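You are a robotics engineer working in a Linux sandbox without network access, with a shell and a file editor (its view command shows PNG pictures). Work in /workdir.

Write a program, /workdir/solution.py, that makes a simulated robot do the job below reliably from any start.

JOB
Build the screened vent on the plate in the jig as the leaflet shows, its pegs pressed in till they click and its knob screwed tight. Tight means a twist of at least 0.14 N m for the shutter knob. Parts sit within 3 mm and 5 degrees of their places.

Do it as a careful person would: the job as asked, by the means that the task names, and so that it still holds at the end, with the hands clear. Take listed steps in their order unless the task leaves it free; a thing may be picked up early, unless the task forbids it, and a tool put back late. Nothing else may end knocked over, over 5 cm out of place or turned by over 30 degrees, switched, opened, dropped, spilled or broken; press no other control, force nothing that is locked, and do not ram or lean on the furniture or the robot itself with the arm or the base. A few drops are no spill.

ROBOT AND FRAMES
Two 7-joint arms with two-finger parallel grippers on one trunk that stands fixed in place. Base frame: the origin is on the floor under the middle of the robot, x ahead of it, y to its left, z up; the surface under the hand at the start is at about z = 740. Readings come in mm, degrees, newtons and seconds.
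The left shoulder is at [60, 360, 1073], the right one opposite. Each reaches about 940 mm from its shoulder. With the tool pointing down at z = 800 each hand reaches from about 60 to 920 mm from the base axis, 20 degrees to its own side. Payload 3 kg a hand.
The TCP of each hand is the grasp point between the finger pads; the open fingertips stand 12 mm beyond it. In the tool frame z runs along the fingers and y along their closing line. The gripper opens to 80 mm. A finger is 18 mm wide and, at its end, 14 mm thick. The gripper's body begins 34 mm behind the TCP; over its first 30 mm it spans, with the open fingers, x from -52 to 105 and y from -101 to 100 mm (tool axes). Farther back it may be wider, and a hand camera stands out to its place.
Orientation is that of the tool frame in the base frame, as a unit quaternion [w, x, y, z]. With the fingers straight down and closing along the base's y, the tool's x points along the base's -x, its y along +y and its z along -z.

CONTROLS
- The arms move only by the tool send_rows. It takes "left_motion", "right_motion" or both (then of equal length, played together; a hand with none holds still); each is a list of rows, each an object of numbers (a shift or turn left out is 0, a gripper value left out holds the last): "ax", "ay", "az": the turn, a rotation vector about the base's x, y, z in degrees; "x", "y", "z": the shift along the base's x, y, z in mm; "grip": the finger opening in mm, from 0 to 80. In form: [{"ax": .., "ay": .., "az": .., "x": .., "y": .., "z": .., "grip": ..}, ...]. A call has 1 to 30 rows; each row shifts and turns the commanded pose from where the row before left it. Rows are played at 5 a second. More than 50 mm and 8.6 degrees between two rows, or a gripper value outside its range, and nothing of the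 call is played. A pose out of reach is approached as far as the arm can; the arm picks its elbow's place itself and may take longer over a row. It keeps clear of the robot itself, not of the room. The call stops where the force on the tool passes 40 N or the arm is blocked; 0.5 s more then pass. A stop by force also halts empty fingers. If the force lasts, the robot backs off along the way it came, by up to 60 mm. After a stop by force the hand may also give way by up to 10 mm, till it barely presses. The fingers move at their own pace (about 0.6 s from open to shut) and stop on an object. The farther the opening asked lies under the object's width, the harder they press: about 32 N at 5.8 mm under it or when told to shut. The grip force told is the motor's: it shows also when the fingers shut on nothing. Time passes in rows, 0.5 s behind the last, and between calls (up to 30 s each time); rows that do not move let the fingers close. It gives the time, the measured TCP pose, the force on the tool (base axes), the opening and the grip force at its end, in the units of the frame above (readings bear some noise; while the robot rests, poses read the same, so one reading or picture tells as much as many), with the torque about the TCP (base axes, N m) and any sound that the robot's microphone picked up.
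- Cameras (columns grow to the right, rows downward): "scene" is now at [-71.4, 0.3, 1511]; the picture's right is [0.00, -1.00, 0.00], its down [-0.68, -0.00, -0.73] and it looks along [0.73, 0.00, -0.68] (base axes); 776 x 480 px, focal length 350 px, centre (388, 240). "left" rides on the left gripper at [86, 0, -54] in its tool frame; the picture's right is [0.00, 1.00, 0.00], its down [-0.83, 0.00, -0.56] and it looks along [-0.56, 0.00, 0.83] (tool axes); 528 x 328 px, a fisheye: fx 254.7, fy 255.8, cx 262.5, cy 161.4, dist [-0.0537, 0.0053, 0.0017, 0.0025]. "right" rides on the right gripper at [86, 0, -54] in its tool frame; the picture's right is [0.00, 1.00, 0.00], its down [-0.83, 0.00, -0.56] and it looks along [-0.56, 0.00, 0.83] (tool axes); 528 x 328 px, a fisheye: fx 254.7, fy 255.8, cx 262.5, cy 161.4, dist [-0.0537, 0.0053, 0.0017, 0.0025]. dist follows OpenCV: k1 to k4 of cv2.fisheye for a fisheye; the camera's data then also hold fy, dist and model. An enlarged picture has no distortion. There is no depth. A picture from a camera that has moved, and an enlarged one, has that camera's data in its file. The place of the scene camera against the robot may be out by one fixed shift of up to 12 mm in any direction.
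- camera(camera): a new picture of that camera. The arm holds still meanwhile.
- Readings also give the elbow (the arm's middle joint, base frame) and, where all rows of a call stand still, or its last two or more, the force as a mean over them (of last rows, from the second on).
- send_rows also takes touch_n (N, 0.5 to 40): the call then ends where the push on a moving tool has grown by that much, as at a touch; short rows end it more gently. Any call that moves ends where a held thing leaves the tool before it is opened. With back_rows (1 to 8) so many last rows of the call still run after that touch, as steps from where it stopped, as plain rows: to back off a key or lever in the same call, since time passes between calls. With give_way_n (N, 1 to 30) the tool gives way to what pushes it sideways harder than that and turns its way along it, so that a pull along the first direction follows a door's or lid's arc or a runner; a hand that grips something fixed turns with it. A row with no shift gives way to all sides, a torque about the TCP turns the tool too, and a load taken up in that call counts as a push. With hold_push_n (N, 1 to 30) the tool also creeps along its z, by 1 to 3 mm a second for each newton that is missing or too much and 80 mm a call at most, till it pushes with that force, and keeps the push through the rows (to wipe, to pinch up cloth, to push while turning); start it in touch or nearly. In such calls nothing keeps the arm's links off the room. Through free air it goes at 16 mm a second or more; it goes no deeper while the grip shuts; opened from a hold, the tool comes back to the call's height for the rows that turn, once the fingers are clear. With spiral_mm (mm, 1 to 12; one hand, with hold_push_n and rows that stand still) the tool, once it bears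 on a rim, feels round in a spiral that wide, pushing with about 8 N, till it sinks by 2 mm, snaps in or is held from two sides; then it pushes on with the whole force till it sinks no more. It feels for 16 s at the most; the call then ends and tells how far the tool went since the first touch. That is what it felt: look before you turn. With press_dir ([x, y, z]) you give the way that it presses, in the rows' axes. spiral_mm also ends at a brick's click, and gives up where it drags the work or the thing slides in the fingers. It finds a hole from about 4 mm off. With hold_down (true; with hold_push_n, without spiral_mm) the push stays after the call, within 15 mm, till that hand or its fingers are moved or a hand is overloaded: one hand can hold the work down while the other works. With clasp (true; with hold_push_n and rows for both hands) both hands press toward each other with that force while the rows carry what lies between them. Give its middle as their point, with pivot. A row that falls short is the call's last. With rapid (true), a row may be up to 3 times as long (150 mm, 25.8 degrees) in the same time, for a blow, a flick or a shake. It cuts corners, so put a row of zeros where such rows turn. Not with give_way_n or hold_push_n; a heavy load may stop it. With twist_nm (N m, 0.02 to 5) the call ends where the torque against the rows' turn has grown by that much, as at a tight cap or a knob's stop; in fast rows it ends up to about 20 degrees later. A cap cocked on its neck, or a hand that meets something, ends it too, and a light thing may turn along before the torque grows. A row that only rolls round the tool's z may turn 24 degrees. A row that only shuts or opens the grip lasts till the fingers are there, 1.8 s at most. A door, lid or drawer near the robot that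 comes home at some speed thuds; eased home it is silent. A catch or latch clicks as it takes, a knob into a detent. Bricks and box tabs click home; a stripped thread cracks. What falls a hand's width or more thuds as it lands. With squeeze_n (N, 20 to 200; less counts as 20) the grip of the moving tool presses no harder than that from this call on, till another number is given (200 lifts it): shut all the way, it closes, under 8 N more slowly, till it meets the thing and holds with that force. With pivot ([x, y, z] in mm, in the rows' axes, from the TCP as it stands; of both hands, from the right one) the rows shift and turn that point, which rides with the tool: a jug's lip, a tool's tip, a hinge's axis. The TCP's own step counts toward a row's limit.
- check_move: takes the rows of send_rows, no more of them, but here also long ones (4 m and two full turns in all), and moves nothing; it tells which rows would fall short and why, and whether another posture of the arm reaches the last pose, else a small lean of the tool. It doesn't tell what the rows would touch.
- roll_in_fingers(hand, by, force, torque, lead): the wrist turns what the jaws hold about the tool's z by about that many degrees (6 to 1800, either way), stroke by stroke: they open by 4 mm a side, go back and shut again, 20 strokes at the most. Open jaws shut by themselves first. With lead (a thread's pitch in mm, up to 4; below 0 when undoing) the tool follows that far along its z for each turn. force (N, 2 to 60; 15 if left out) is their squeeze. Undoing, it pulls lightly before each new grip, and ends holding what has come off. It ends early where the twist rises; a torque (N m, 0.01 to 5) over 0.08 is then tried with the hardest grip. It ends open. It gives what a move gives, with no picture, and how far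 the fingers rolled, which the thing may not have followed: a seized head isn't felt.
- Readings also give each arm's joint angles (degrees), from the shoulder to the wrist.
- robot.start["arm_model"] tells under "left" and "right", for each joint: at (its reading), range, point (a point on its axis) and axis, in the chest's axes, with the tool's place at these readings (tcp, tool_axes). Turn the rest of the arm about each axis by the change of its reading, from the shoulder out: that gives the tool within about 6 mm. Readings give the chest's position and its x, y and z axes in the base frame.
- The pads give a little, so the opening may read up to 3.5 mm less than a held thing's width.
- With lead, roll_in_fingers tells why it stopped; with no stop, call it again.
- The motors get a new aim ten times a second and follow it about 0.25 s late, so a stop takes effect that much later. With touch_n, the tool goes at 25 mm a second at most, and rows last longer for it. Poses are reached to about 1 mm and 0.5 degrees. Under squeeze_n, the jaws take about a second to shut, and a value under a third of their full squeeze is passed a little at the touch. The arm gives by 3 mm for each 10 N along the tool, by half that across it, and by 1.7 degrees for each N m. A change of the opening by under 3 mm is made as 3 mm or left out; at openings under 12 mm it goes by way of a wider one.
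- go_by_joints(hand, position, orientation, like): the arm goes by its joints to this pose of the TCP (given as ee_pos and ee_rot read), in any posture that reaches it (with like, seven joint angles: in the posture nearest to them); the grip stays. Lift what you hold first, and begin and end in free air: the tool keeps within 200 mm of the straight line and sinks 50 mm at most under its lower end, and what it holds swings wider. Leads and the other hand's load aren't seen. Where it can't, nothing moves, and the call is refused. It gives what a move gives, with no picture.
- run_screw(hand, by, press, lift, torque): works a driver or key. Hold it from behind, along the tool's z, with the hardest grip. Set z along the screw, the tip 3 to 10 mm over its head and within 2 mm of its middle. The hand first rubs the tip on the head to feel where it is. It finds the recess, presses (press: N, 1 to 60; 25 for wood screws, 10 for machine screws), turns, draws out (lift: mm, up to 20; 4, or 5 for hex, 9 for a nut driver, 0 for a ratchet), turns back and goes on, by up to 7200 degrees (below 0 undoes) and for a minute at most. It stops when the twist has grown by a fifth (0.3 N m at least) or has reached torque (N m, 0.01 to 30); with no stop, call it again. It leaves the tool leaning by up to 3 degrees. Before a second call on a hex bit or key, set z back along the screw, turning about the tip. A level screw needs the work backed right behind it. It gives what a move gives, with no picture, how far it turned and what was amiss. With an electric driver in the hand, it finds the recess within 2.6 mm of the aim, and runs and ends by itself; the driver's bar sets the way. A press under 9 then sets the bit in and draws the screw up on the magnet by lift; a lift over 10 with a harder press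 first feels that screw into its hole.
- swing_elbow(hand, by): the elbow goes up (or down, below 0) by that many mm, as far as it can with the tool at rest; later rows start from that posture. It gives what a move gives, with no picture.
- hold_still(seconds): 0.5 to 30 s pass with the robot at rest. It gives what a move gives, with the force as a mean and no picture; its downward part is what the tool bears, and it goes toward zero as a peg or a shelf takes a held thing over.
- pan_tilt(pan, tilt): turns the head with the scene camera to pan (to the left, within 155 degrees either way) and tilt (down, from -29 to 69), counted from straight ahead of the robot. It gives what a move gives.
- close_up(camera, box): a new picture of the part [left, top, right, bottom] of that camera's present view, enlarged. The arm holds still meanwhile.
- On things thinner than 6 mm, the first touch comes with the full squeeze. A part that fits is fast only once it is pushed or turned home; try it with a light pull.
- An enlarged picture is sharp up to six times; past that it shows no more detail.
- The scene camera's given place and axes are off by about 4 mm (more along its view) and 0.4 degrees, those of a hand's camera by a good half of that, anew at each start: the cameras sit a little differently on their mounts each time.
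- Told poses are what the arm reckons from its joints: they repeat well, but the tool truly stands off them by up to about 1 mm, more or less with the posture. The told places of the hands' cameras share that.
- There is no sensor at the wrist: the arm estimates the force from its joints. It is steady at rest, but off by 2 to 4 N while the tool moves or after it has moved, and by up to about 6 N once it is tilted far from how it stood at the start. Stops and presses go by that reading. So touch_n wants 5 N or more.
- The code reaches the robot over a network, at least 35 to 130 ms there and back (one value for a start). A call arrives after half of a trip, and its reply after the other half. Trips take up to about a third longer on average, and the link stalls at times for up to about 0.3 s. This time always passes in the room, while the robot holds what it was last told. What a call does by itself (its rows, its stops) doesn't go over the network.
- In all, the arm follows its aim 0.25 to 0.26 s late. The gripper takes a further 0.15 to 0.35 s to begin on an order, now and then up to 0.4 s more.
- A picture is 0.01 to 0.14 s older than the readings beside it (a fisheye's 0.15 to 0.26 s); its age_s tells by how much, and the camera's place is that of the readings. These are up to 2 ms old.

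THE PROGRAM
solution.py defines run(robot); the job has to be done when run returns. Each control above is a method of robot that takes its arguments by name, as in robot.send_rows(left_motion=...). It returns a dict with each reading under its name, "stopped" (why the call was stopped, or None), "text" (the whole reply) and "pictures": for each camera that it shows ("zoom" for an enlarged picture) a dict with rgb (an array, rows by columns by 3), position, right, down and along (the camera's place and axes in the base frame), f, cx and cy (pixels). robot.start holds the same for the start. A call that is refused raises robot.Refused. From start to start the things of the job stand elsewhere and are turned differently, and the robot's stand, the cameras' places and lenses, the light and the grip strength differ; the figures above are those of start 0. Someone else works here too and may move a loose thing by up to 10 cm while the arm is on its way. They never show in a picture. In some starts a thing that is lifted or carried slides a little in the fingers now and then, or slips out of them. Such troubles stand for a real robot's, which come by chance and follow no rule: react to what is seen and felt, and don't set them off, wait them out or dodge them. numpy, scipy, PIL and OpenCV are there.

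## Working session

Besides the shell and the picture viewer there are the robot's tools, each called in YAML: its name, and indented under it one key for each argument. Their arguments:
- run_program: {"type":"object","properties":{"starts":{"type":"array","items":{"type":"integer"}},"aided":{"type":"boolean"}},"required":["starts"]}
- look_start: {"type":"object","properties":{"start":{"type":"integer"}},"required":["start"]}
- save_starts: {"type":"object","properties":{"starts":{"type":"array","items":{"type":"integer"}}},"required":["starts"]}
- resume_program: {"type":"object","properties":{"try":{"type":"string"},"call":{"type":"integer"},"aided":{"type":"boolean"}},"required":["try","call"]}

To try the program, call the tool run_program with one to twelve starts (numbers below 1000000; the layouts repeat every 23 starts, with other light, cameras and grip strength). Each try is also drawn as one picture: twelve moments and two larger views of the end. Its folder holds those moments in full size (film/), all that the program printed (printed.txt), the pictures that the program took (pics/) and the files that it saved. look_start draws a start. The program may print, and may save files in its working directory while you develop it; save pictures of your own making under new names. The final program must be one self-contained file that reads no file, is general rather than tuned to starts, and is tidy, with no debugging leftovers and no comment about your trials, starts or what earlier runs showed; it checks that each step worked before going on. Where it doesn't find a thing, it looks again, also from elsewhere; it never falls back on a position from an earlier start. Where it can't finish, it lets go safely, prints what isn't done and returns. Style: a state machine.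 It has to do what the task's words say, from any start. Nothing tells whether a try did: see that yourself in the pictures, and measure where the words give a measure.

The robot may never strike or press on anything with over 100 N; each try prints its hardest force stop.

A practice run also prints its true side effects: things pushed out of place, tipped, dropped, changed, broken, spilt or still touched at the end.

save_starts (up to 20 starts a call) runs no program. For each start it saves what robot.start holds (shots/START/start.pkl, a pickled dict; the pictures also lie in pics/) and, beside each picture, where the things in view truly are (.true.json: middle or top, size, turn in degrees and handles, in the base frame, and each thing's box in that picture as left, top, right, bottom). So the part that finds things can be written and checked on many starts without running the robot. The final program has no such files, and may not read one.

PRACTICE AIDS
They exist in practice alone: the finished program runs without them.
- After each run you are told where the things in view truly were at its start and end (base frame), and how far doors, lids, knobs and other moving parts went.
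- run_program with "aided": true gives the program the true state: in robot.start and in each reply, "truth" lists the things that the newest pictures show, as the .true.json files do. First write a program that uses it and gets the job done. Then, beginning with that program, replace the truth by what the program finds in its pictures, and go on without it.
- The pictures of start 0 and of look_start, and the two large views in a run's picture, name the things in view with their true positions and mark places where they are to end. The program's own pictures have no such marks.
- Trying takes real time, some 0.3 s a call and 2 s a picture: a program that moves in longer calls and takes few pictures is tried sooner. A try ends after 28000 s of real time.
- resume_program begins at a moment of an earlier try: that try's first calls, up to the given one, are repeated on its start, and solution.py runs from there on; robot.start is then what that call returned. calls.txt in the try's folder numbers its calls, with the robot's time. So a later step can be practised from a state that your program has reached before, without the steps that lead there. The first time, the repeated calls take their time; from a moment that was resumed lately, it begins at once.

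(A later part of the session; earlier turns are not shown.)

run_program:
  starts: [400,401,402,403,404,405,406,407,408,409,410,411]

```text
start 400: the program ran to its end; ended at 1377 s after 663 calls; force stops 0; side effects: none; picture: runs/058_start400/film.png
truly, at the start (base frame, mm): insect screen middle [810.0, 138.0, 756.0], turned 0.0 degrees; slotted shutter middle [775.0, 230.0, 765.0], turned -33.0 degrees; rebated guide middle [834.0, -249.0, 749.0], turned 2.0 degrees; rebated guide middle [697.0, -378.0, 749.0], turned -26.0 degrees; headed peg middle [620.0, -160.0, 747.0], turned -160.0 degrees; headed peg middle [740.0, 73.0, 747.0], turned -57.0 degrees; headed peg middle [653.0, -255.0, 747.0], turned 143.0 degrees; headed peg middle [577.0, 31.0, 747.0], turned 170.0 degrees; shutter knob middle [569.0, -57.0, 758.0], turned 170.0 degrees; vent plate middle [810.0, -80.0, 760.0], turned -90.0 degrees
truly, at the end (base frame, mm): insect screen middle [810.0, -81.0, 765.0], turned 90.0 degrees; slotted shutter middle [810.0, -81.0, 779.0], turned 90.0 degrees; rebated guide middle [770.0, -80.0, 777.0], turned 90.0 degrees; rebated guide middle [850.0, -80.0, 777.0], turned -90.0 degrees; headed peg middle [767.0, 4.0, 777.0], turned 178.0 degrees; headed peg middle [853.0, 4.0, 777.0], turned 109.0 degrees; headed peg middle [853.0, -166.0, 777.0], turned -121.0 degrees; headed peg middle [767.0, -166.0, 777.0], turned -109.0 degrees; shutter knob middle [810.0, -81.0, 797.0], turned -56.0 degrees
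The vent is built.

start 401: the program ran to its end; ended at 1954 s after 845 calls; force stops 0; side effects: none; picture: runs/058_start401/film.png
truly, at the start (base frame, mm): insect screen middle [810.0, 288.0, 756.0], turned 0.0 degrees; slotted shutter middle [699.0, 371.0, 751.0], turned -93.0 degrees; rebated guide middle [850.0, -137.0, 749.0], turned 178.0 degrees; rebated guide middle [814.0, -230.0, 749.0], turned -14.0 degrees; headed peg middle [579.0, 90.0, 747.0], turned 73.0 degrees; headed peg middle [566.0, 164.0, 747.0], turned -174.0 degrees; headed peg middle [619.0, -160.0, 747.0], turned 146.0 degrees; headed peg middle [654.0, -50.0, 747.0], turned 18.0 degrees; shutter knob middle [613.0, 3.0, 758.0], turned -69.0 degrees; vent plate middle [810.0, 70.0, 760.0], turned -90.0 degrees
truly, at the end (base frame, mm): insect screen middle [810.0, 70.0, 765.0], turned -90.0 degrees; slotted shutter middle [810.0, 69.0, 779.0], turned 90.0 degrees; rebated guide middle [770.0, 70.0, 777.0], turned 90.0 degrees; rebated guide middle [850.0, 70.0, 777.0], turned -90.0 degrees; headed peg middle [853.0, 155.0, 777.0], turned 110.0 degrees; headed peg middle [767.0, 155.0, 777.0], turned -168.0 degrees; headed peg middle [767.0, -15.0, 777.0], turned -120.0 degrees; headed peg middle [853.0, -15.0, 777.0], turned -131.0 degrees; shutter knob middle [810.0, 69.0, 797.0], turned 111.0 degrees
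the far guide: stopped in row 6 (left hand): the held thing left the tool; the commanded pose is now the measured one
the far guide: stopped in row 6 (left hand): the held thing left the tool; the commanded pose is now the measured one
the far guide: the guide is no longer where it was
the near guide: stopped in row 4 (left hand): the held thing left the tool; the commanded pose is now the measured one
The vent is built.

start 402: the program ran to its end; ended at 1389 s after 658 calls; force stops 0; side effects: none; picture: runs/058_start402/film.png
truly, at the start (base frame, mm): insect screen middle [810.0, 138.0, 756.0], turned 0.0 degrees; slotted shutter middle [744.0, 275.0, 754.0], turned -147.0 degrees; rebated guide middle [795.0, -275.0, 749.0], turned -13.0 degrees; rebated guide middle [882.0, -407.0, 749.0], turned -166.0 degrees; headed peg middle [595.0, -139.0, 747.0], turned 133.0 degrees; headed peg middle [707.0, -18.0, 747.0], turned 147.0 degrees; headed peg middle [685.0, 148.0, 747.0], turned 132.0 degrees; headed peg middle [709.0, -86.0, 747.0], turned -14.0 degrees; shutter knob middle [591.0, -213.0, 758.0], turned -135.0 degrees
truly, at the end (base frame, mm): insect screen middle [810.0, -80.0, 765.0], turned 90.0 degrees; slotted shutter middle [810.0, -80.0, 779.0], turned -90.0 degrees; rebated guide middle [770.0, -80.0, 777.0], turned 90.0 degrees; rebated guide middle [850.0, -80.0, 777.0], turned -90.0 degrees; headed peg middle [767.0, 5.0, 777.0], turned 151.0 degrees; headed peg middle [853.0, 5.0, 777.0], turned -169.0 degrees; headed peg middle [767.0, -165.0, 777.0], turned 167.0 degrees; headed peg middle [853.0, -165.0, 777.0], turned -117.0 degrees; shutter knob middle [810.0, -80.0, 797.0], turned -134.0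 degrees
The vent is built.

start 403: the program ran to its end; ended at 1615 s after 738 calls; force stops 0; side effects: none; picture: runs/058_start403/film.png
truly, at the start (base frame, mm): insect screen middle [810.0, 188.0, 756.0], turned 0.0 degrees; slotted shutter middle [833.0, 337.0, 761.0], turned 65.0 degrees; rebated guide middle [784.0, -210.0, 749.0], turned 179.0 degrees; rebated guide middle [886.0, -399.0, 749.0], turned -90.0 degrees; headed peg middle [698.0, -48.0, 747.0], turned 18.0 degrees; headed peg middle [751.0, 122.0, 747.0], turned 106.0 degrees; headed peg middle [553.0, -101.0, 747.0], turned 118.0 degrees; headed peg middle [652.0, -133.0, 747.0], turned 88.0 degrees; shutter knob middle [663.0, 161.0, 758.0], turned -85.0 degrees; vent plate middle [810.0, -30.0, 760.0], turned -90.0 degrees
truly, at the end (base frame, mm): insect screen middle [810.0, -30.0, 765.0], turned -90.0 degrees; slotted shutter middle [811.0, -30.0, 779.0], turned -90.0 degrees; rebated guide middle [850.0, -30.0, 777.0], turned -90.0 degrees; rebated guide middle [770.0, -30.0, 777.0], turned 90.0 degrees; headed peg middle [767.0, -115.0, 777.0], turned -130.0 degrees; headed peg middle [853.0, -115.0, 778.0], turned 77.0 degrees; headed peg middle [767.0, 55.0, 777.0], turned -170.0 degrees; headed peg middle [853.0, 55.0, 777.0], turned 124.0 degrees; shutter knob middle [811.0, -30.0, 797.0], turned 96.0 degrees
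the near guide: the guide is no longer where it was
The vent is built.

start 404: the program ran to its end; ended at 1477 s after 699 calls; force stops 0; side effects: none; picture: runs/058_start404/film.png
truly, at the start (base frame, mm): insect screen middle [810.0, 188.0, 756.0], turned 0.0 degrees; slotted shutter middle [849.0, 354.0, 760.0], turned 47.0 degrees; rebated guide middle [704.0, -229.0, 749.0], turned -1.0 degrees; rebated guide middle [741.0, -334.0, 749.0], turned -1.0 degrees; headed peg middle [571.0, -47.0, 747.0], turned -116.0 degrees; headed peg middle [554.0, -93.0, 747.0], turned -178.0 degrees; headed peg middle [619.0, 180.0, 747.0], turned -143.0 degrees; headed peg middle [710.0, -120.0, 747.0], turned 27.0 degrees; shutter knob middle [648.0, -108.0, 758.0], turned 51.0 degrees; vent plate middle [810.0, -30.0, 760.0], turned -90.0 degrees
truly, at the end (base frame, mm): insect screen middle [810.0, -31.0, 765.0], turned -90.0 degrees; slotted shutter middle [810.0, -30.0, 779.0], turned -90.0 degrees; rebated guide middle [850.0, -30.0, 777.0], turned -90.0 degrees; rebated guide middle [770.0, -30.0, 777.0], turned 90.0 degrees; headed peg middle [767.0, 55.0, 777.0], turned -146.0 degrees; headed peg middle [767.0, -115.0, 777.0], turned -124.0 degrees; headed peg middle [853.0, 55.0, 777.0], turned 123.0 degrees; headed peg middle [853.0, -115.0, 777.0], turned -141.0 degrees; shutter knob middle [810.0, -30.0, 797.0], turned 51.0 degrees
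the near guide: the guide is no longer where it was
The vent is built.

start 405: the program ran to its end; ended at 1579 s after 751 calls; force stops 0; side effects: none; picture: runs/058_start405/film.png
truly, at the start (base frame, mm): insect screen middle [810.0, 188.0, 756.0], turned 0.0 degrees; slotted shutter middle [793.0, 361.0, 759.0], turned -88.0 degrees; rebated guide middle [768.0, -341.0, 749.0], turned 179.0 degrees; rebated guide middle [602.0, -240.0, 749.0], turned 79.0 degrees; headed peg middle [584.0, 124.0, 747.0], turned 143.0 degrees; headed peg middle [559.0, 65.0, 747.0], turned 167.0 degrees; headed peg middle [680.0, 266.0, 747.0], turned 80.0 degrees; headed peg middle [718.0, -151.0, 754.0], turned -174.0 degrees; shutter knob middle [564.0, -39.0, 758.0], turned 77.0 degrees; vent plate middle [810.0, -30.0, 760.0], turned -90.0 degrees
truly, at the end (base frame, mm): insect screen middle [810.0, -30.0, 765.0], turned -90.0 degrees; slotted shutter middle [810.0, -30.0, 779.0], turned 90.0 degrees; rebated guide middle [770.0, -30.0, 777.0], turned 90.0 degrees; rebated guide middle [850.0, -30.0, 777.0], turned -90.0 degrees; headed peg middle [853.0, 55.0, 777.0], turned 99.0 degrees; headed peg middle [853.0, -115.0, 777.0], turned -121.0 degrees; headed peg middle [767.0, 54.0, 777.0], turned 170.0 degrees; headed peg middle [767.0, -116.0, 777.0], turned -67.0 degrees; shutter knob middle [810.0, -30.0, 797.0], turned -103.0 degrees
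clearing the room round the jig: the fingers missed the peg
The vent is built.

start 406: the program ran to its end; ended at 1363 s after 636 calls; force stops 0; side effects: none; picture: runs/058_start406/film.png
truly, at the start (base frame, mm): insect screen middle [810.0, 138.0, 756.0], turned 0.0 degrees; slotted shutter middle [771.0, 284.0, 759.0], turned 169.0 degrees; rebated guide middle [806.0, -263.0, 749.0], turned 4.0 degrees; rebated guide middle [738.0, -390.0, 749.0], turned 33.0 degrees; headed peg middle [670.0, 97.0, 747.0], turned 158.0 degrees; headed peg middle [600.0, 76.0, 747.0], turned -86.0 degrees; headed peg middle [914.0, -367.0, 747.0], turned -137.0 degrees; headed peg middle [595.0, 3.0, 747.0], turned 56.0 degrees; shutter knob middle [622.0, -187.0, 758.0], turned 79.0 degrees; vent plate middle [810.0, -80.0, 760.0], turned -90.0 degrees
truly, at the end (base frame, mm): insect screen middle [810.0, -80.0, 765.0], turned 90.0 degrees; slotted shutter middle [810.0, -79.0, 779.0], turned -90.0 degrees; rebated guide middle [770.0, -80.0, 777.0], turned 90.0 degrees; rebated guide middle [850.0, -80.0, 777.0], turned -90.0 degrees; headed peg middle [853.0, 5.0, 777.0], turned 111.0 degrees; headed peg middle [767.0, -165.0, 777.0], turned -133.0 degrees; headed peg middle [767.0, 5.0, 777.0], turned -159.0 degrees; headed peg middle [853.0, -165.0, 777.0], turned -110.0 degrees; shutter knob middle [810.0, -79.0, 797.0], turned 80.0 degrees
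The vent is built.

start 407: the program ran to its end; ended at 1925 s after 871 calls; force stops 0; side effects: none; picture: runs/058_start407/film.png
truly, at the start (base frame, mm): insect screen middle [810.0, 188.0, 756.0], turned 0.0 degrees; slotted shutter middle [794.0, 268.0, 765.0], turned 21.0 degrees; rebated guide middle [631.0, -239.0, 749.0], turned 103.0 degrees; rebated guide middle [826.0, -411.0, 749.0], turned -32.0 degrees; headed peg middle [600.0, 124.0, 747.0], turned 133.0 degrees; headed peg middle [713.0, 125.0, 747.0], turned 2.0 degrees; headed peg middle [636.0, 217.0, 747.0], turned 161.0 degrees; headed peg middle [631.0, -36.0, 747.0], turned -172.0 degrees; shutter knob middle [680.0, 148.0, 758.0], turned 146.0 degrees; vent plate middle [810.0, -30.0, 760.0], turned -90.0 degrees
truly, at the end (base frame, mm): insect screen middle [810.0, -30.0, 765.0], turned -90.0 degrees; slotted shutter middle [810.0, -31.0, 779.0], turned -90.0 degrees; rebated guide middle [850.0, -30.0, 777.0], turned -90.0 degrees; rebated guide middle [770.0, -30.0, 777.0], turned 90.0 degrees; headed peg middle [853.0, -115.0, 777.0], turned -108.0 degrees; headed peg middle [853.0, 55.0, 778.0], turned 144.0 degrees; headed peg middle [767.0, 55.0, 777.0], turned -169.0 degrees; headed peg middle [767.0, -115.0, 777.0], turned 169.0 degrees; shutter knob middle [810.0, -31.0, 797.0], turned -33.0 degrees
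the far guide: the guide does not go down between the posts
The vent is built.

start 408: the program ran to its end; ended at 1305 s after 616 calls; force stops 0; side effects: none; picture: runs/058_start408/film.png
truly, at the start (base frame, mm): insect screen middle [810.0, 288.0, 756.0], turned 0.0 degrees; slotted shutter middle [675.0, 341.0, 751.0], turned 97.0 degrees; rebated guide middle [743.0, -123.0, 749.0], turned 0.0 degrees; rebated guide middle [808.0, -299.0, 749.0], turned 28.0 degrees; headed peg middle [581.0, 55.0, 747.0], turned 174.0 degrees; headed peg middle [525.0, -110.0, 747.0], turned -153.0 degrees; headed peg middle [605.0, 214.0, 747.0], turned 126.0 degrees; headed peg middle [670.0, -57.0, 747.0], turned -88.0 degrees; shutter knob middle [739.0, 222.0, 758.0], turned -89.0 degrees; vent plate middle [810.0, 70.0, 760.0], turned -90.0 degrees
truly, at the end (base frame, mm): insect screen middle [810.0, 70.0, 765.0], turned -90.0 degrees; slotted shutter middle [810.0, 70.0, 779.0], turned 90.0 degrees; rebated guide middle [850.0, 69.0, 777.0], turned -90.0 degrees; rebated guide middle [770.0, 70.0, 777.0], turned 90.0 degrees; headed peg middle [767.0, 154.0, 777.0], turned -163.0 degrees; headed peg middle [853.0, -15.0, 777.0], turned 167.0 degrees; headed peg middle [767.0, -16.0, 777.0], turned 179.0 degrees; headed peg middle [853.0, 155.0, 778.0], turned 109.0 degrees; shutter knob middle [810.0, 70.0, 797.0], turned 91.0 degrees
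The vent is built.

start 409: the program ran to its end; ended at 1663 s after 757 calls; force stops 0; side effects: none; picture: runs/058_start409/film.png
truly, at the start (base frame, mm): insect screen middle [810.0, 288.0, 756.0], turned 0.0 degrees; slotted shutter middle [879.0, 409.0, 761.0], turned 6.0 degrees; rebated guide middle [791.0, -118.0, 749.0], turned 2.0 degrees; rebated guide middle [845.0, -188.0, 749.0], turned 176.0 degrees; headed peg middle [693.0, 370.0, 747.0], turned 122.0 degrees; headed peg middle [823.0, 236.0, 749.0], turned -83.0 degrees; headed peg middle [655.0, -44.0, 747.0], turned -96.0 degrees; headed peg middle [624.0, 164.0, 747.0], turned 131.0 degrees; shutter knob middle [749.0, -292.0, 758.0], turned -68.0 degrees
truly, at the end (base frame, mm): insect screen middle [809.0, 70.0, 765.0], turned -90.0 degrees; slotted shutter middle [811.0, 70.0, 779.0], turned -90.0 degrees; rebated guide middle [850.0, 70.0, 777.0], turned -90.0 degrees; rebated guide middle [770.0, 70.0, 777.0], turned 90.0 degrees; headed peg middle [853.0, 155.0, 777.0], turned 92.0 degrees; headed peg middle [853.0, -15.0, 777.0], turned -108.0 degrees; headed peg middle [767.0, -15.0, 777.0], turned -179.0 degrees; headed peg middle [767.0, 155.0, 777.0], turned -170.0 degrees; shutter knob middle [811.0, 70.0, 797.0], turned 68.0 degrees
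clearing the room round the jig: the fingers missed the peg
the far guide: stopped in row 4 (left hand): the held thing left the tool; the commanded pose is now the measured one
The vent is built.

start 410: the program ran to its end; ended at 1453 s after 675 calls; force stops 0; side effects: none; picture: runs/058_start410/film.png
truly, at the start (base frame, mm): insect screen middle [810.0, 188.0, 756.0], turned 0.0 degrees; slotted shutter middle [842.0, 358.0, 758.0], turned -136.0 degrees; rebated guide middle [797.0, -227.0, 749.0], turned -7.0 degrees; rebated guide middle [734.0, -381.0, 749.0], turned 21.0 degrees; headed peg middle [605.0, -115.0, 747.0], turned 84.0 degrees; headed peg middle [562.0, -25.0, 747.0], turned -146.0 degrees; headed peg middle [643.0, 21.0, 747.0], turned -151.0 degrees; headed peg middle [611.0, 82.0, 747.0], turned -156.0 degrees; shutter knob middle [700.0, 46.0, 758.0], turned -18.0 degrees; vent plate middle [810.0, -30.0, 760.0], turned -90.0 degrees
truly, at the end (base frame, mm): insect screen middle [810.0, -30.0, 765.0], turned -90.0 degrees; slotted shutter middle [810.0, -30.0, 779.0], turned 90.0 degrees; rebated guide middle [770.0, -30.0, 777.0], turned 90.0 degrees; rebated guide middle [850.0, -30.0, 777.0], turned -90.0 degrees; headed peg middle [853.0, 55.0, 777.0], turned 121.0 degrees; headed peg middle [767.0, -115.0, 777.0], turned -166.0 degrees; headed peg middle [767.0, 55.0, 778.0], turned -171.0 degrees; headed peg middle [853.0, -115.0, 777.0], turned -106.0 degrees; shutter knob middle [810.0, -30.0, 797.0], turned 163.0 degrees
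The vent is built.

start 411: the program ran to its end; ended at 1439 s after 700 calls; force stops 0; side effects: none; picture: runs/058_start411/film.png
truly, at the start (base frame, mm): insect screen middle [810.0, 88.0, 756.0], turned 0.0 degrees; slotted shutter middle [859.0, 236.0, 761.0], turned 65.0 degrees; rebated guide middle [876.0, -348.0, 749.0], turned 34.0 degrees; rebated guide middle [560.0, -330.0, 749.0], turned 64.0 degrees; headed peg middle [586.0, -148.0, 747.0], turned -73.0 degrees; headed peg middle [596.0, -30.0, 747.0], turned -85.0 degrees; headed peg middle [637.0, -105.0, 747.0], turned -166.0 degrees; headed peg middle [696.0, -409.0, 747.0], turned 92.0 degrees; shutter knob middle [707.0, -276.0, 758.0], turned -31.0 degrees; vent plate middle [810.0, -130.0, 760.0], turned -90.0 degrees
truly, at the end (base frame, mm): insect screen middle [810.0, -130.0, 765.0], turned 90.0 degrees; slotted shutter middle [810.0, -131.0, 779.0], turned 90.0 degrees; rebated guide middle [770.0, -130.0, 777.0], turned 90.0 degrees; rebated guide middle [850.0, -130.0, 777.0], turned -90.0 degrees; headed peg middle [853.0, -45.0, 777.0], turned 161.0 degrees; headed peg middle [767.0, -215.0, 777.0], turned -129.0 degrees; headed peg middle [767.0, -45.0, 777.0], turned 168.0 degrees; headed peg middle [853.0, -215.0, 777.0], turned -139.0 degrees; shutter knob middle [810.0, -131.0, 797.0], turned 106.0 degrees
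the shutter: the shutter is no longer where it was
The vent is built.
```

```bash
cd /workdir && cmp solution.py dev/sol_v5.py; python -c "
from PIL import Image; im=Image.open('runs/058_start401/film.png'); print(im.size)"
```

```text
(1280, 1000)
```

View /workdir/runs/058_start401/film.png

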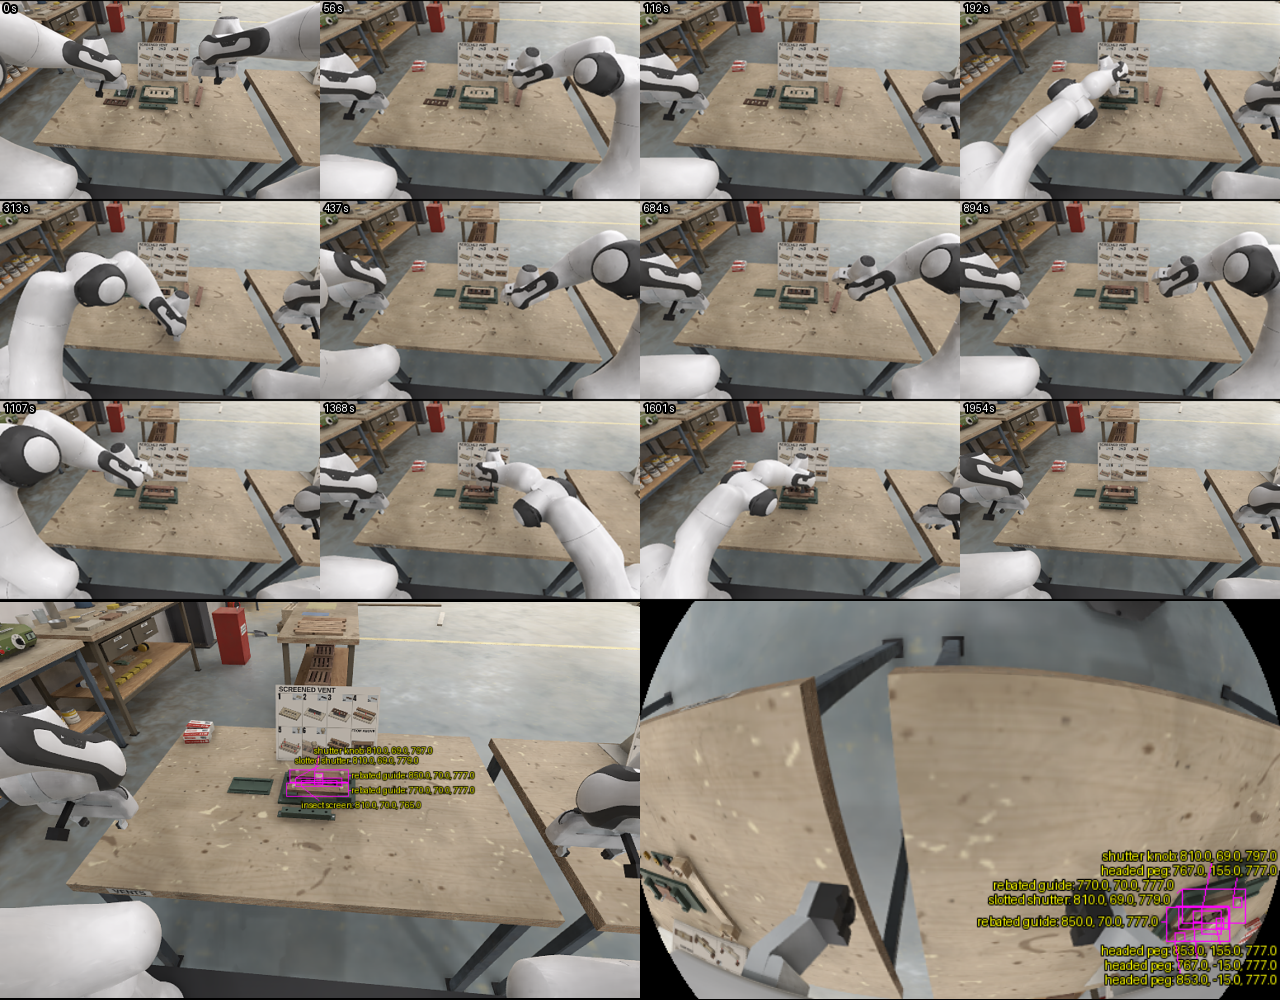

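run_program:
  starts: [412,413,414,415,416,417,418,419,420,421,422]

```text
start 412: the program ran to its end; ended at 1561 s after 751 calls; force stops 0; side effects: none; picture: runs/059_start412/film.png
truly, at the start (base frame, mm): insect screen middle [810.0, 88.0, 756.0], turned 0.0 degrees; slotted shutter middle [779.0, 244.0, 758.0], turned 165.0 degrees; rebated guide middle [800.0, -325.0, 749.0], turned 0.0 degrees; rebated guide middle [939.0, -426.0, 749.0], turned 160.0 degrees; headed peg middle [640.0, -221.0, 747.0], turned -82.0 degrees; headed peg middle [551.0, -180.0, 747.0], turned -121.0 degrees; headed peg middle [819.0, -291.0, 747.0], turned -84.0 degrees; headed peg middle [652.0, -292.0, 747.0], turned -152.0 degrees; shutter knob middle [584.0, 36.0, 758.0], turned 69.0 degrees
truly, at the end (base frame, mm): insect screen middle [810.0, -130.0, 765.0], turned 90.0 degrees; slotted shutter middle [810.0, -130.0, 779.0], turned -90.0 degrees; rebated guide middle [770.0, -130.0, 777.0], turned 90.0 degrees; rebated guide middle [850.0, -130.0, 777.0], turned -90.0 degrees; headed peg middle [853.0, -45.0, 777.0], turned 110.0 degrees; headed peg middle [767.0, -215.0, 777.0], turned -102.0 degrees; headed peg middle [853.0, -215.0, 777.0], turned 58.0 degrees; headed peg middle [767.0, -45.0, 777.0], turned 168.0 degrees; shutter knob middle [810.0, -130.0, 797.0], turned -155.0 degrees
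clearing the room round the jig: the fingers missed the peg
The vent is built.

start 413: the program ran to its end; ended at 1581 s after 701 calls; force stops 0; side effects: none; picture: runs/059_start413/film.png
truly, at the start (base frame, mm): insect screen middle [810.0, 238.0, 756.0], turned 0.0 degrees; slotted shutter middle [840.0, 366.0, 763.0], turned 54.0 degrees; rebated guide middle [802.0, -168.0, 749.0], turned 1.0 degrees; rebated guide middle [808.0, -268.0, 749.0], turned 14.0 degrees; headed peg middle [602.0, 14.0, 747.0], turned -95.0 degrees; headed peg middle [623.0, -63.0, 747.0], turned 124.0 degrees; headed peg middle [605.0, -134.0, 747.0], turned 31.0 degrees; headed peg middle [698.0, 70.0, 747.0], turned 165.0 degrees; shutter knob middle [678.0, -83.0, 758.0], turned 16.0 degrees
truly, at the end (base frame, mm): insect screen middle [810.0, 21.0, 765.0], turned -90.0 degrees; slotted shutter middle [810.0, 20.0, 779.0], turned -90.0 degrees; rebated guide middle [850.0, 20.0, 777.0], turned -90.0 degrees; rebated guide middle [770.0, 20.0, 777.0], turned 90.0 degrees; headed peg middle [767.0, 105.0, 777.0], turned 170.0 degrees; headed peg middle [767.0, -65.0, 777.0], turned -102.0 degrees; headed peg middle [853.0, -65.0, 777.0], turned -144.0 degrees; headed peg middle [853.0, 105.0, 777.0], turned 79.0 degrees; shutter knob middle [810.0, 20.0, 797.0], turned -164.0 degrees
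clearing the room round the jig: the fingers missed the peg
The vent is built.

start 414: the program ran to its end; ended at 1989 s after 977 calls; force stops 1, the hardest at 40 N; side effects: none; picture: runs/059_start414/film.png
truly, at the start (base frame, mm): insect screen middle [810.0, 188.0, 756.0], turned 0.0 degrees; slotted shutter middle [726.0, 310.0, 759.0], turned 122.0 degrees; rebated guide middle [777.0, -210.0, 749.0], turned -4.0 degrees; rebated guide middle [844.0, -379.0, 749.0], turned 128.0 degrees; headed peg middle [571.0, -111.0, 747.0], turned -136.0 degrees; headed peg middle [591.0, -180.0, 747.0], turned -86.0 degrees; headed peg middle [593.0, 170.0, 747.0], turned -179.0 degrees; headed peg middle [700.0, -30.0, 747.0], turned -73.0 degrees; shutter knob middle [657.0, -303.0, 758.0], turned -9.0 degrees
truly, at the end (base frame, mm): insect screen middle [810.0, -31.0, 765.0], turned -90.0 degrees; slotted shutter middle [810.0, -30.0, 779.0], turned 90.0 degrees; rebated guide middle [770.0, -30.0, 777.0], turned 90.0 degrees; rebated guide middle [850.0, -31.0, 777.0], turned -90.0 degrees; headed peg middle [853.0, -115.0, 777.0], turned -130.0 degrees; headed peg middle [767.0, 55.0, 777.0], turned -80.0 degrees; headed peg middle [853.0, 55.0, 777.0], turned 123.0 degrees; headed peg middle [767.0, -115.0, 777.0], turned -79.0 degrees; shutter knob middle [810.0, -30.0, 797.0], turned 173.0 degrees
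the shutter: stopped in row 6 (left hand): the held thing left the tool; the commanded pose is now the measured one
the pegs: stopped in row 21 (right hand): the held thing left the tool; the commanded pose is now the measured one
the pegs: stopped in row 10 (right hand): the held thing left the tool; the commanded pose is now the measured one
the pegs: stopped in row 15 (right hand): the held thing left the tool; the commanded pose is now the measured one
the pegs: the fingers missed the peg
the knob: stopped in row 11 (right hand): the held thing left the tool; the commanded pose is now the measured one
The vent is built.

start 415: the program ran to its end; ended at 2387 s after 1063 calls; force stops 0; side effects: none; picture: runs/059_start415/film.png
truly, at the start (base frame, mm): insect screen middle [810.0, 188.0, 756.0], turned 0.0 degrees; slotted shutter middle [802.0, 299.0, 765.0], turned 171.0 degrees; rebated guide middle [744.0, -237.0, 749.0], turned -7.0 degrees; rebated guide middle [770.0, -346.0, 749.0], turned -177.0 degrees; headed peg middle [501.0, -7.0, 747.0], turned 150.0 degrees; headed peg middle [655.0, -167.0, 747.0], turned -167.0 degrees; headed peg middle [679.0, 106.0, 749.0], turned 37.0 degrees; headed peg middle [754.0, 148.0, 747.0], turned 149.0 degrees; shutter knob middle [615.0, 34.0, 758.0], turned -25.0 degrees
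truly, at the end (base frame, mm): insect screen middle [810.0, -30.0, 765.0], turned -90.0 degrees; slotted shutter middle [810.0, -31.0, 779.0], turned 90.0 degrees; rebated guide middle [850.0, -31.0, 777.0], turned -90.0 degrees; rebated guide middle [771.0, -31.0, 777.0], turned 90.0 degrees; headed peg middle [767.0, 55.0, 777.0], turned -171.0 degrees; headed peg middle [767.0, -115.0, 778.0], turned 164.0 degrees; headed peg middle [853.0, 55.0, 777.0], turned 143.0 degrees; headed peg middle [853.0, -115.0, 778.0], turned -121.0 degrees; shutter knob middle [810.0, -31.0, 797.0], turned 155.0 degrees
the screen: the screen is not between the fingers
the screen: the screen is no longer where it was
the shutter: stopped in row 17 (left hand): the held thing left the tool; the commanded pose is now the measured one
the near guide: the guide is no longer where it was
The vent is built.

start 416: the program ran to its end; ended at 1518 s after 694 calls; force stops 0; side effects: none; picture: runs/059_start416/film.png
truly, at the start (base frame, mm): insect screen middle [810.0, 288.0, 756.0], turned 0.0 degrees; slotted shutter middle [758.0, 427.0, 761.0], turned 117.0 degrees; rebated guide middle [765.0, -151.0, 749.0], turned 13.0 degrees; rebated guide middle [853.0, -237.0, 749.0], turned 2.0 degrees; headed peg middle [558.0, -61.0, 747.0], turned 176.0 degrees; headed peg middle [659.0, -64.0, 747.0], turned -129.0 degrees; headed peg middle [697.0, 94.0, 747.0], turned -23.0 degrees; headed peg middle [625.0, 275.0, 747.0], turned 112.0 degrees; shutter knob middle [586.0, 78.0, 758.0], turned 37.0 degrees; vent plate middle [810.0, 70.0, 760.0], turned -90.0 degrees
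truly, at the end (base frame, mm): insect screen middle [810.0, 70.0, 765.0], turned -90.0 degrees; slotted shutter middle [810.0, 70.0, 779.0], turned 90.0 degrees; rebated guide middle [850.0, 70.0, 777.0], turned -90.0 degrees; rebated guide middle [770.0, 70.0, 777.0], turned 90.0 degrees; headed peg middle [767.0, 155.0, 777.0], turned -162.0 degrees; headed peg middle [853.0, -15.0, 777.0], turned -153.0 degrees; headed peg middle [853.0, 155.0, 777.0], turned 112.0 degrees; headed peg middle [767.0, -15.0, 777.0], turned -98.0 degrees; shutter knob middle [810.0, 70.0, 797.0], turned -144.0 degrees
The vent is built.

start 417: the program ran to its end; ended at 1470 s after 681 calls; force stops 0; side effects: none; picture: runs/059_start417/film.png
truly, at the start (base frame, mm): insect screen middle [810.0, 188.0, 756.0], turned 0.0 degrees; slotted shutter middle [897.0, 292.0, 753.0], turned -59.0 degrees; rebated guide middle [800.0, -225.0, 749.0], turned 0.0 degrees; rebated guide middle [742.0, -372.0, 749.0], turned 135.0 degrees; headed peg middle [801.0, 256.0, 752.0], turned -32.0 degrees; headed peg middle [587.0, -202.0, 747.0], turned -57.0 degrees; headed peg middle [574.0, 1.0, 747.0], turned -164.0 degrees; headed peg middle [655.0, 102.0, 750.0], turned 72.0 degrees; shutter knob middle [780.0, 122.0, 758.0], turned -176.0 degrees; vent plate middle [810.0, -30.0, 760.0], turned -90.0 degrees
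truly, at the end (base frame, mm): insect screen middle [810.0, -30.0, 765.0], turned -90.0 degrees; slotted shutter middle [810.0, -29.0, 779.0], turned -90.0 degrees; rebated guide middle [770.0, -30.0, 777.0], turned 90.0 degrees; rebated guide middle [850.0, -30.0, 777.0], turned -90.0 degrees; headed peg middle [767.0, 54.0, 777.0], turned -127.0 degrees; headed peg middle [853.0, -115.0, 777.0], turned -129.0 degrees; headed peg middle [767.0, -116.0, 777.0], turned 171.0 degrees; headed peg middle [853.0, 55.0, 777.0], turned 121.0 degrees; shutter knob middle [810.0, -29.0, 797.0], turned 4.0 degrees
The vent is built.

start 418: the program ran to its end; ended at 2330 s after 1136 calls; force stops 0; side effects: none; picture: runs/059_start418/film.png
truly, at the start (base frame, mm): insect screen middle [810.0, 388.0, 756.0], turned 0.0 degrees; slotted shutter middle [790.0, 492.0, 765.0], turned -46.0 degrees; rebated guide middle [700.0, -37.0, 749.0], turned 8.0 degrees; rebated guide middle [800.0, -133.0, 749.0], turned 12.0 degrees; headed peg middle [662.0, 94.0, 749.0], turned -36.0 degrees; headed peg middle [667.0, 393.0, 747.0], turned -145.0 degrees; headed peg middle [751.0, 317.0, 754.0], turned 115.0 degrees; headed peg middle [625.0, 202.0, 747.0], turned -140.0 degrees; shutter knob middle [909.0, 194.0, 758.0], turned -14.0 degrees; vent plate middle [810.0, 170.0, 760.0], turned -90.0 degrees
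truly, at the end (base frame, mm): insect screen middle [809.0, 170.0, 765.0], turned -90.0 degrees; slotted shutter middle [810.0, 171.0, 779.0], turned -90.0 degrees; rebated guide middle [850.0, 170.0, 777.0], turned -90.0 degrees; rebated guide middle [770.0, 170.0, 777.0], turned 90.0 degrees; headed peg middle [853.0, 255.0, 777.0], turned 89.0 degrees; headed peg middle [853.0, 85.0, 777.0], turned -151.0 degrees; headed peg middle [767.0, 85.0, 777.0], turned -12.0 degrees; headed peg middle [767.0, 255.0, 777.0], turned -151.0 degrees; shutter knob middle [810.0, 171.0, 797.0], turned 77.0 degrees
clearing the room round the jig: the knob cannot be taken where it lies
the far guide: the guide does not go down between the posts
the shutter: stopped in row 6 (left hand): the held thing left the tool; the commanded pose is now the measured one
the pegs: stopped in row 14 (left hand): the held thing left the tool; the commanded pose is now the measured one
the pegs: stopped in row 7 (right hand): the held thing left the tool; the commanded pose is now the measured one
The vent is built.

start 419: the program ran to its end; ended at 1861 s after 854 calls; force stops 1, the hardest at 40 N; side effects: none; picture: runs/059_start419/film.png
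truly, at the start (base frame, mm): insect screen middle [810.0, 188.0, 756.0], turned 0.0 degrees; slotted shutter middle [794.0, 332.0, 760.0], turned 161.0 degrees; rebated guide middle [748.0, -208.0, 749.0], turned -10.0 degrees; rebated guide middle [860.0, -324.0, 749.0], turned -177.0 degrees; headed peg middle [758.0, 243.0, 747.0], turned 137.0 degrees; headed peg middle [700.0, 151.0, 747.0], turned -58.0 degrees; headed peg middle [634.0, -5.0, 747.0], turned 74.0 degrees; headed peg middle [709.0, -13.0, 747.0], turned -145.0 degrees; shutter knob middle [563.0, 84.0, 758.0], turned -51.0 degrees
truly, at the end (base frame, mm): insect screen middle [810.0, -30.0, 765.0], turned 90.0 degrees; slotted shutter middle [810.0, -29.0, 779.0], turned -90.0 degrees; rebated guide middle [770.0, -30.0, 777.0], turned 90.0 degrees; rebated guide middle [850.0, -31.0, 777.0], turned -90.0 degrees; headed peg middle [767.0, 54.0, 777.0], turned -149.0 degrees; headed peg middle [853.0, -116.0, 777.0], turned -145.0 degrees; headed peg middle [767.0, -116.0, 777.0], turned -107.0 degrees; headed peg middle [853.0, 54.0, 777.0], turned 101.0 degrees; shutter knob middle [810.0, -29.0, 797.0], turned 128.0 degrees
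the near guide: the guide is no longer where it was
the knob: the knob does not go onto the stud
The vent is built.

start 420: the program ran to its end; ended at 1573 s after 740 calls; force stops 0; side effects: none; picture: runs/059_start420/film.png
truly, at the start (base frame, mm): insect screen middle [810.0, 288.0, 756.0], turned 0.0 degrees; slotted shutter middle [839.0, 412.0, 764.0], turned 86.0 degrees; rebated guide middle [641.0, -137.0, 749.0], turned 172.0 degrees; rebated guide middle [728.0, -289.0, 749.0], turned -25.0 degrees; headed peg middle [730.0, 223.0, 747.0], turned 104.0 degrees; headed peg middle [631.0, 160.0, 747.0], turned -169.0 degrees; headed peg middle [627.0, -24.0, 747.0], turned -101.0 degrees; headed peg middle [562.0, 19.0, 747.0], turned -63.0 degrees; shutter knob middle [878.0, -139.0, 758.0], turned -147.0 degrees
truly, at the end (base frame, mm): insect screen middle [810.0, 70.0, 765.0], turned -90.0 degrees; slotted shutter middle [810.0, 70.0, 779.0], turned -90.0 degrees; rebated guide middle [770.0, 70.0, 777.0], turned 90.0 degrees; rebated guide middle [850.0, 70.0, 777.0], turned -90.0 degrees; headed peg middle [853.0, -15.0, 778.0], turned 161.0 degrees; headed peg middle [767.0, 155.0, 777.0], turned -168.0 degrees; headed peg middle [767.0, -15.0, 777.0], turned 177.0 degrees; headed peg middle [853.0, 155.0, 777.0], turned 88.0 degrees; shutter knob middle [810.0, 70.0, 797.0], turned -147.0 degrees
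the near guide: stopped in row 5 (left hand): the held thing left the tool; the commanded pose is now the measured one
The vent is built.

start 421: the program ran to its end; ended at 1951 s after 907 calls; force stops 0; side effects: none; picture: runs/059_start421/film.png
truly, at the start (base frame, mm): insect screen middle [810.0, 188.0, 756.0], turned 0.0 degrees; slotted shutter middle [789.0, 319.0, 762.0], turned -36.0 degrees; rebated guide middle [821.0, -232.0, 749.0], turned 1.0 degrees; rebated guide middle [826.0, -409.0, 749.0], turned -145.0 degrees; headed peg middle [713.0, 83.0, 752.0], turned 165.0 degrees; headed peg middle [592.0, 92.0, 747.0], turned 123.0 degrees; headed peg middle [555.0, -166.0, 747.0], turned 107.0 degrees; headed peg middle [915.0, -137.0, 747.0], turned 14.0 degrees; shutter knob middle [582.0, -42.0, 758.0], turned 150.0 degrees; vent plate middle [810.0, -30.0, 760.0], turned -90.0 degrees
truly, at the end (base frame, mm): insect screen middle [810.0, -30.0, 765.0], turned -90.0 degrees; slotted shutter middle [810.0, -30.0, 779.0], turned -90.0 degrees; rebated guide middle [850.0, -30.0, 777.0], turned -90.0 degrees; rebated guide middle [771.0, -30.0, 777.0], turned 90.0 degrees; headed peg middle [853.0, 55.0, 777.0], turned 31.0 degrees; headed peg middle [767.0, -116.0, 777.0], turned 168.0 degrees; headed peg middle [767.0, 54.0, 777.0], turned -145.0 degrees; headed peg middle [853.0, -115.0, 777.0], turned -20.0 degrees; shutter knob middle [810.0, -30.0, 797.0], turned -74.0 degrees
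clearing the room round the jig: the peg is no longer where it was
the far guide: the guide is no longer where it was
the knob: stopped in row 12 (left hand): the held thing left the tool; the commanded pose is now the measured one
The vent is built.

start 422: the program ran to its end; ended at 1608 s after 741 calls; force stops 0; side effects: none; picture: runs/059_start422/film.png
truly, at the start (base frame, mm): insect screen middle [810.0, 188.0, 756.0], turned 0.0 degrees; slotted shutter middle [811.0, 301.0, 765.0], turned -49.0 degrees; rebated guide middle [773.0, -218.0, 749.0], turned -4.0 degrees; rebated guide middle [898.0, -301.0, 749.0], turned -8.0 degrees; headed peg middle [669.0, 261.0, 747.0], turned 128.0 degrees; headed peg middle [627.0, -269.0, 747.0], turned 77.0 degrees; headed peg middle [755.0, 117.0, 747.0], turned 110.0 degrees; headed peg middle [558.0, 59.0, 747.0], turned -69.0 degrees; shutter knob middle [845.0, -390.0, 758.0], turned -51.0 degrees; vent plate middle [810.0, -30.0, 760.0], turned -90.0 degrees
truly, at the end (base frame, mm): insect screen middle [810.0, -31.0, 765.0], turned -90.0 degrees; slotted shutter middle [810.0, -30.0, 779.0], turned -90.0 degrees; rebated guide middle [850.0, -30.0, 777.0], turned -90.0 degrees; rebated guide middle [770.0, -30.0, 777.0], turned 90.0 degrees; headed peg middle [853.0, 54.0, 777.0], turned 99.0 degrees; headed peg middle [767.0, 55.0, 778.0], turned -171.0 degrees; headed peg middle [853.0, -116.0, 778.0], turned -160.0 degrees; headed peg middle [767.0, -115.0, 777.0], turned -123.0 degrees; shutter knob middle [810.0, -30.0, 797.0], turned -44.0 degrees
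clearing the room round the jig: the fingers met something beside the peg
the knob: the knob is no longer where it was
The vent is built.
```

```bash
cd /workdir && cmp solution.py dev/sol_v5.py && for d in runs/058_* runs/059_*; do cmp -s solution.py $d/solution.py || echo differs $d; done
cat runs/058_*/printed.txt runs/059_*/printed.txt | sed -E 's/stopped in row [0-9]+ \([a-z]+ hand\): //; s/; the commanded.*//; s/^[^:]*: //' | sort | uniq -c | sort -rn; echo "tries with slips: $(grep -l 'left the tool' runs/058_*/printed.txt runs/059_*/printed.txt | wc -l)"
```

```text
     23 The vent is built.
     15 the held thing left the tool
      6 the guide is no longer where it was
      5 the fingers missed the peg
      2 the guide does not go down between the posts
      1 the shutter is no longer where it was
      1 the screen is not between the fingers
      1 the screen is no longer where it was
      1 the peg is no longer where it was
      1 the knob is no longer where it was
      1 the knob does not go onto the stud
      1 the knob cannot be taken where it lies
      1 the fingers met something beside the peg
tries with slips: 7
```

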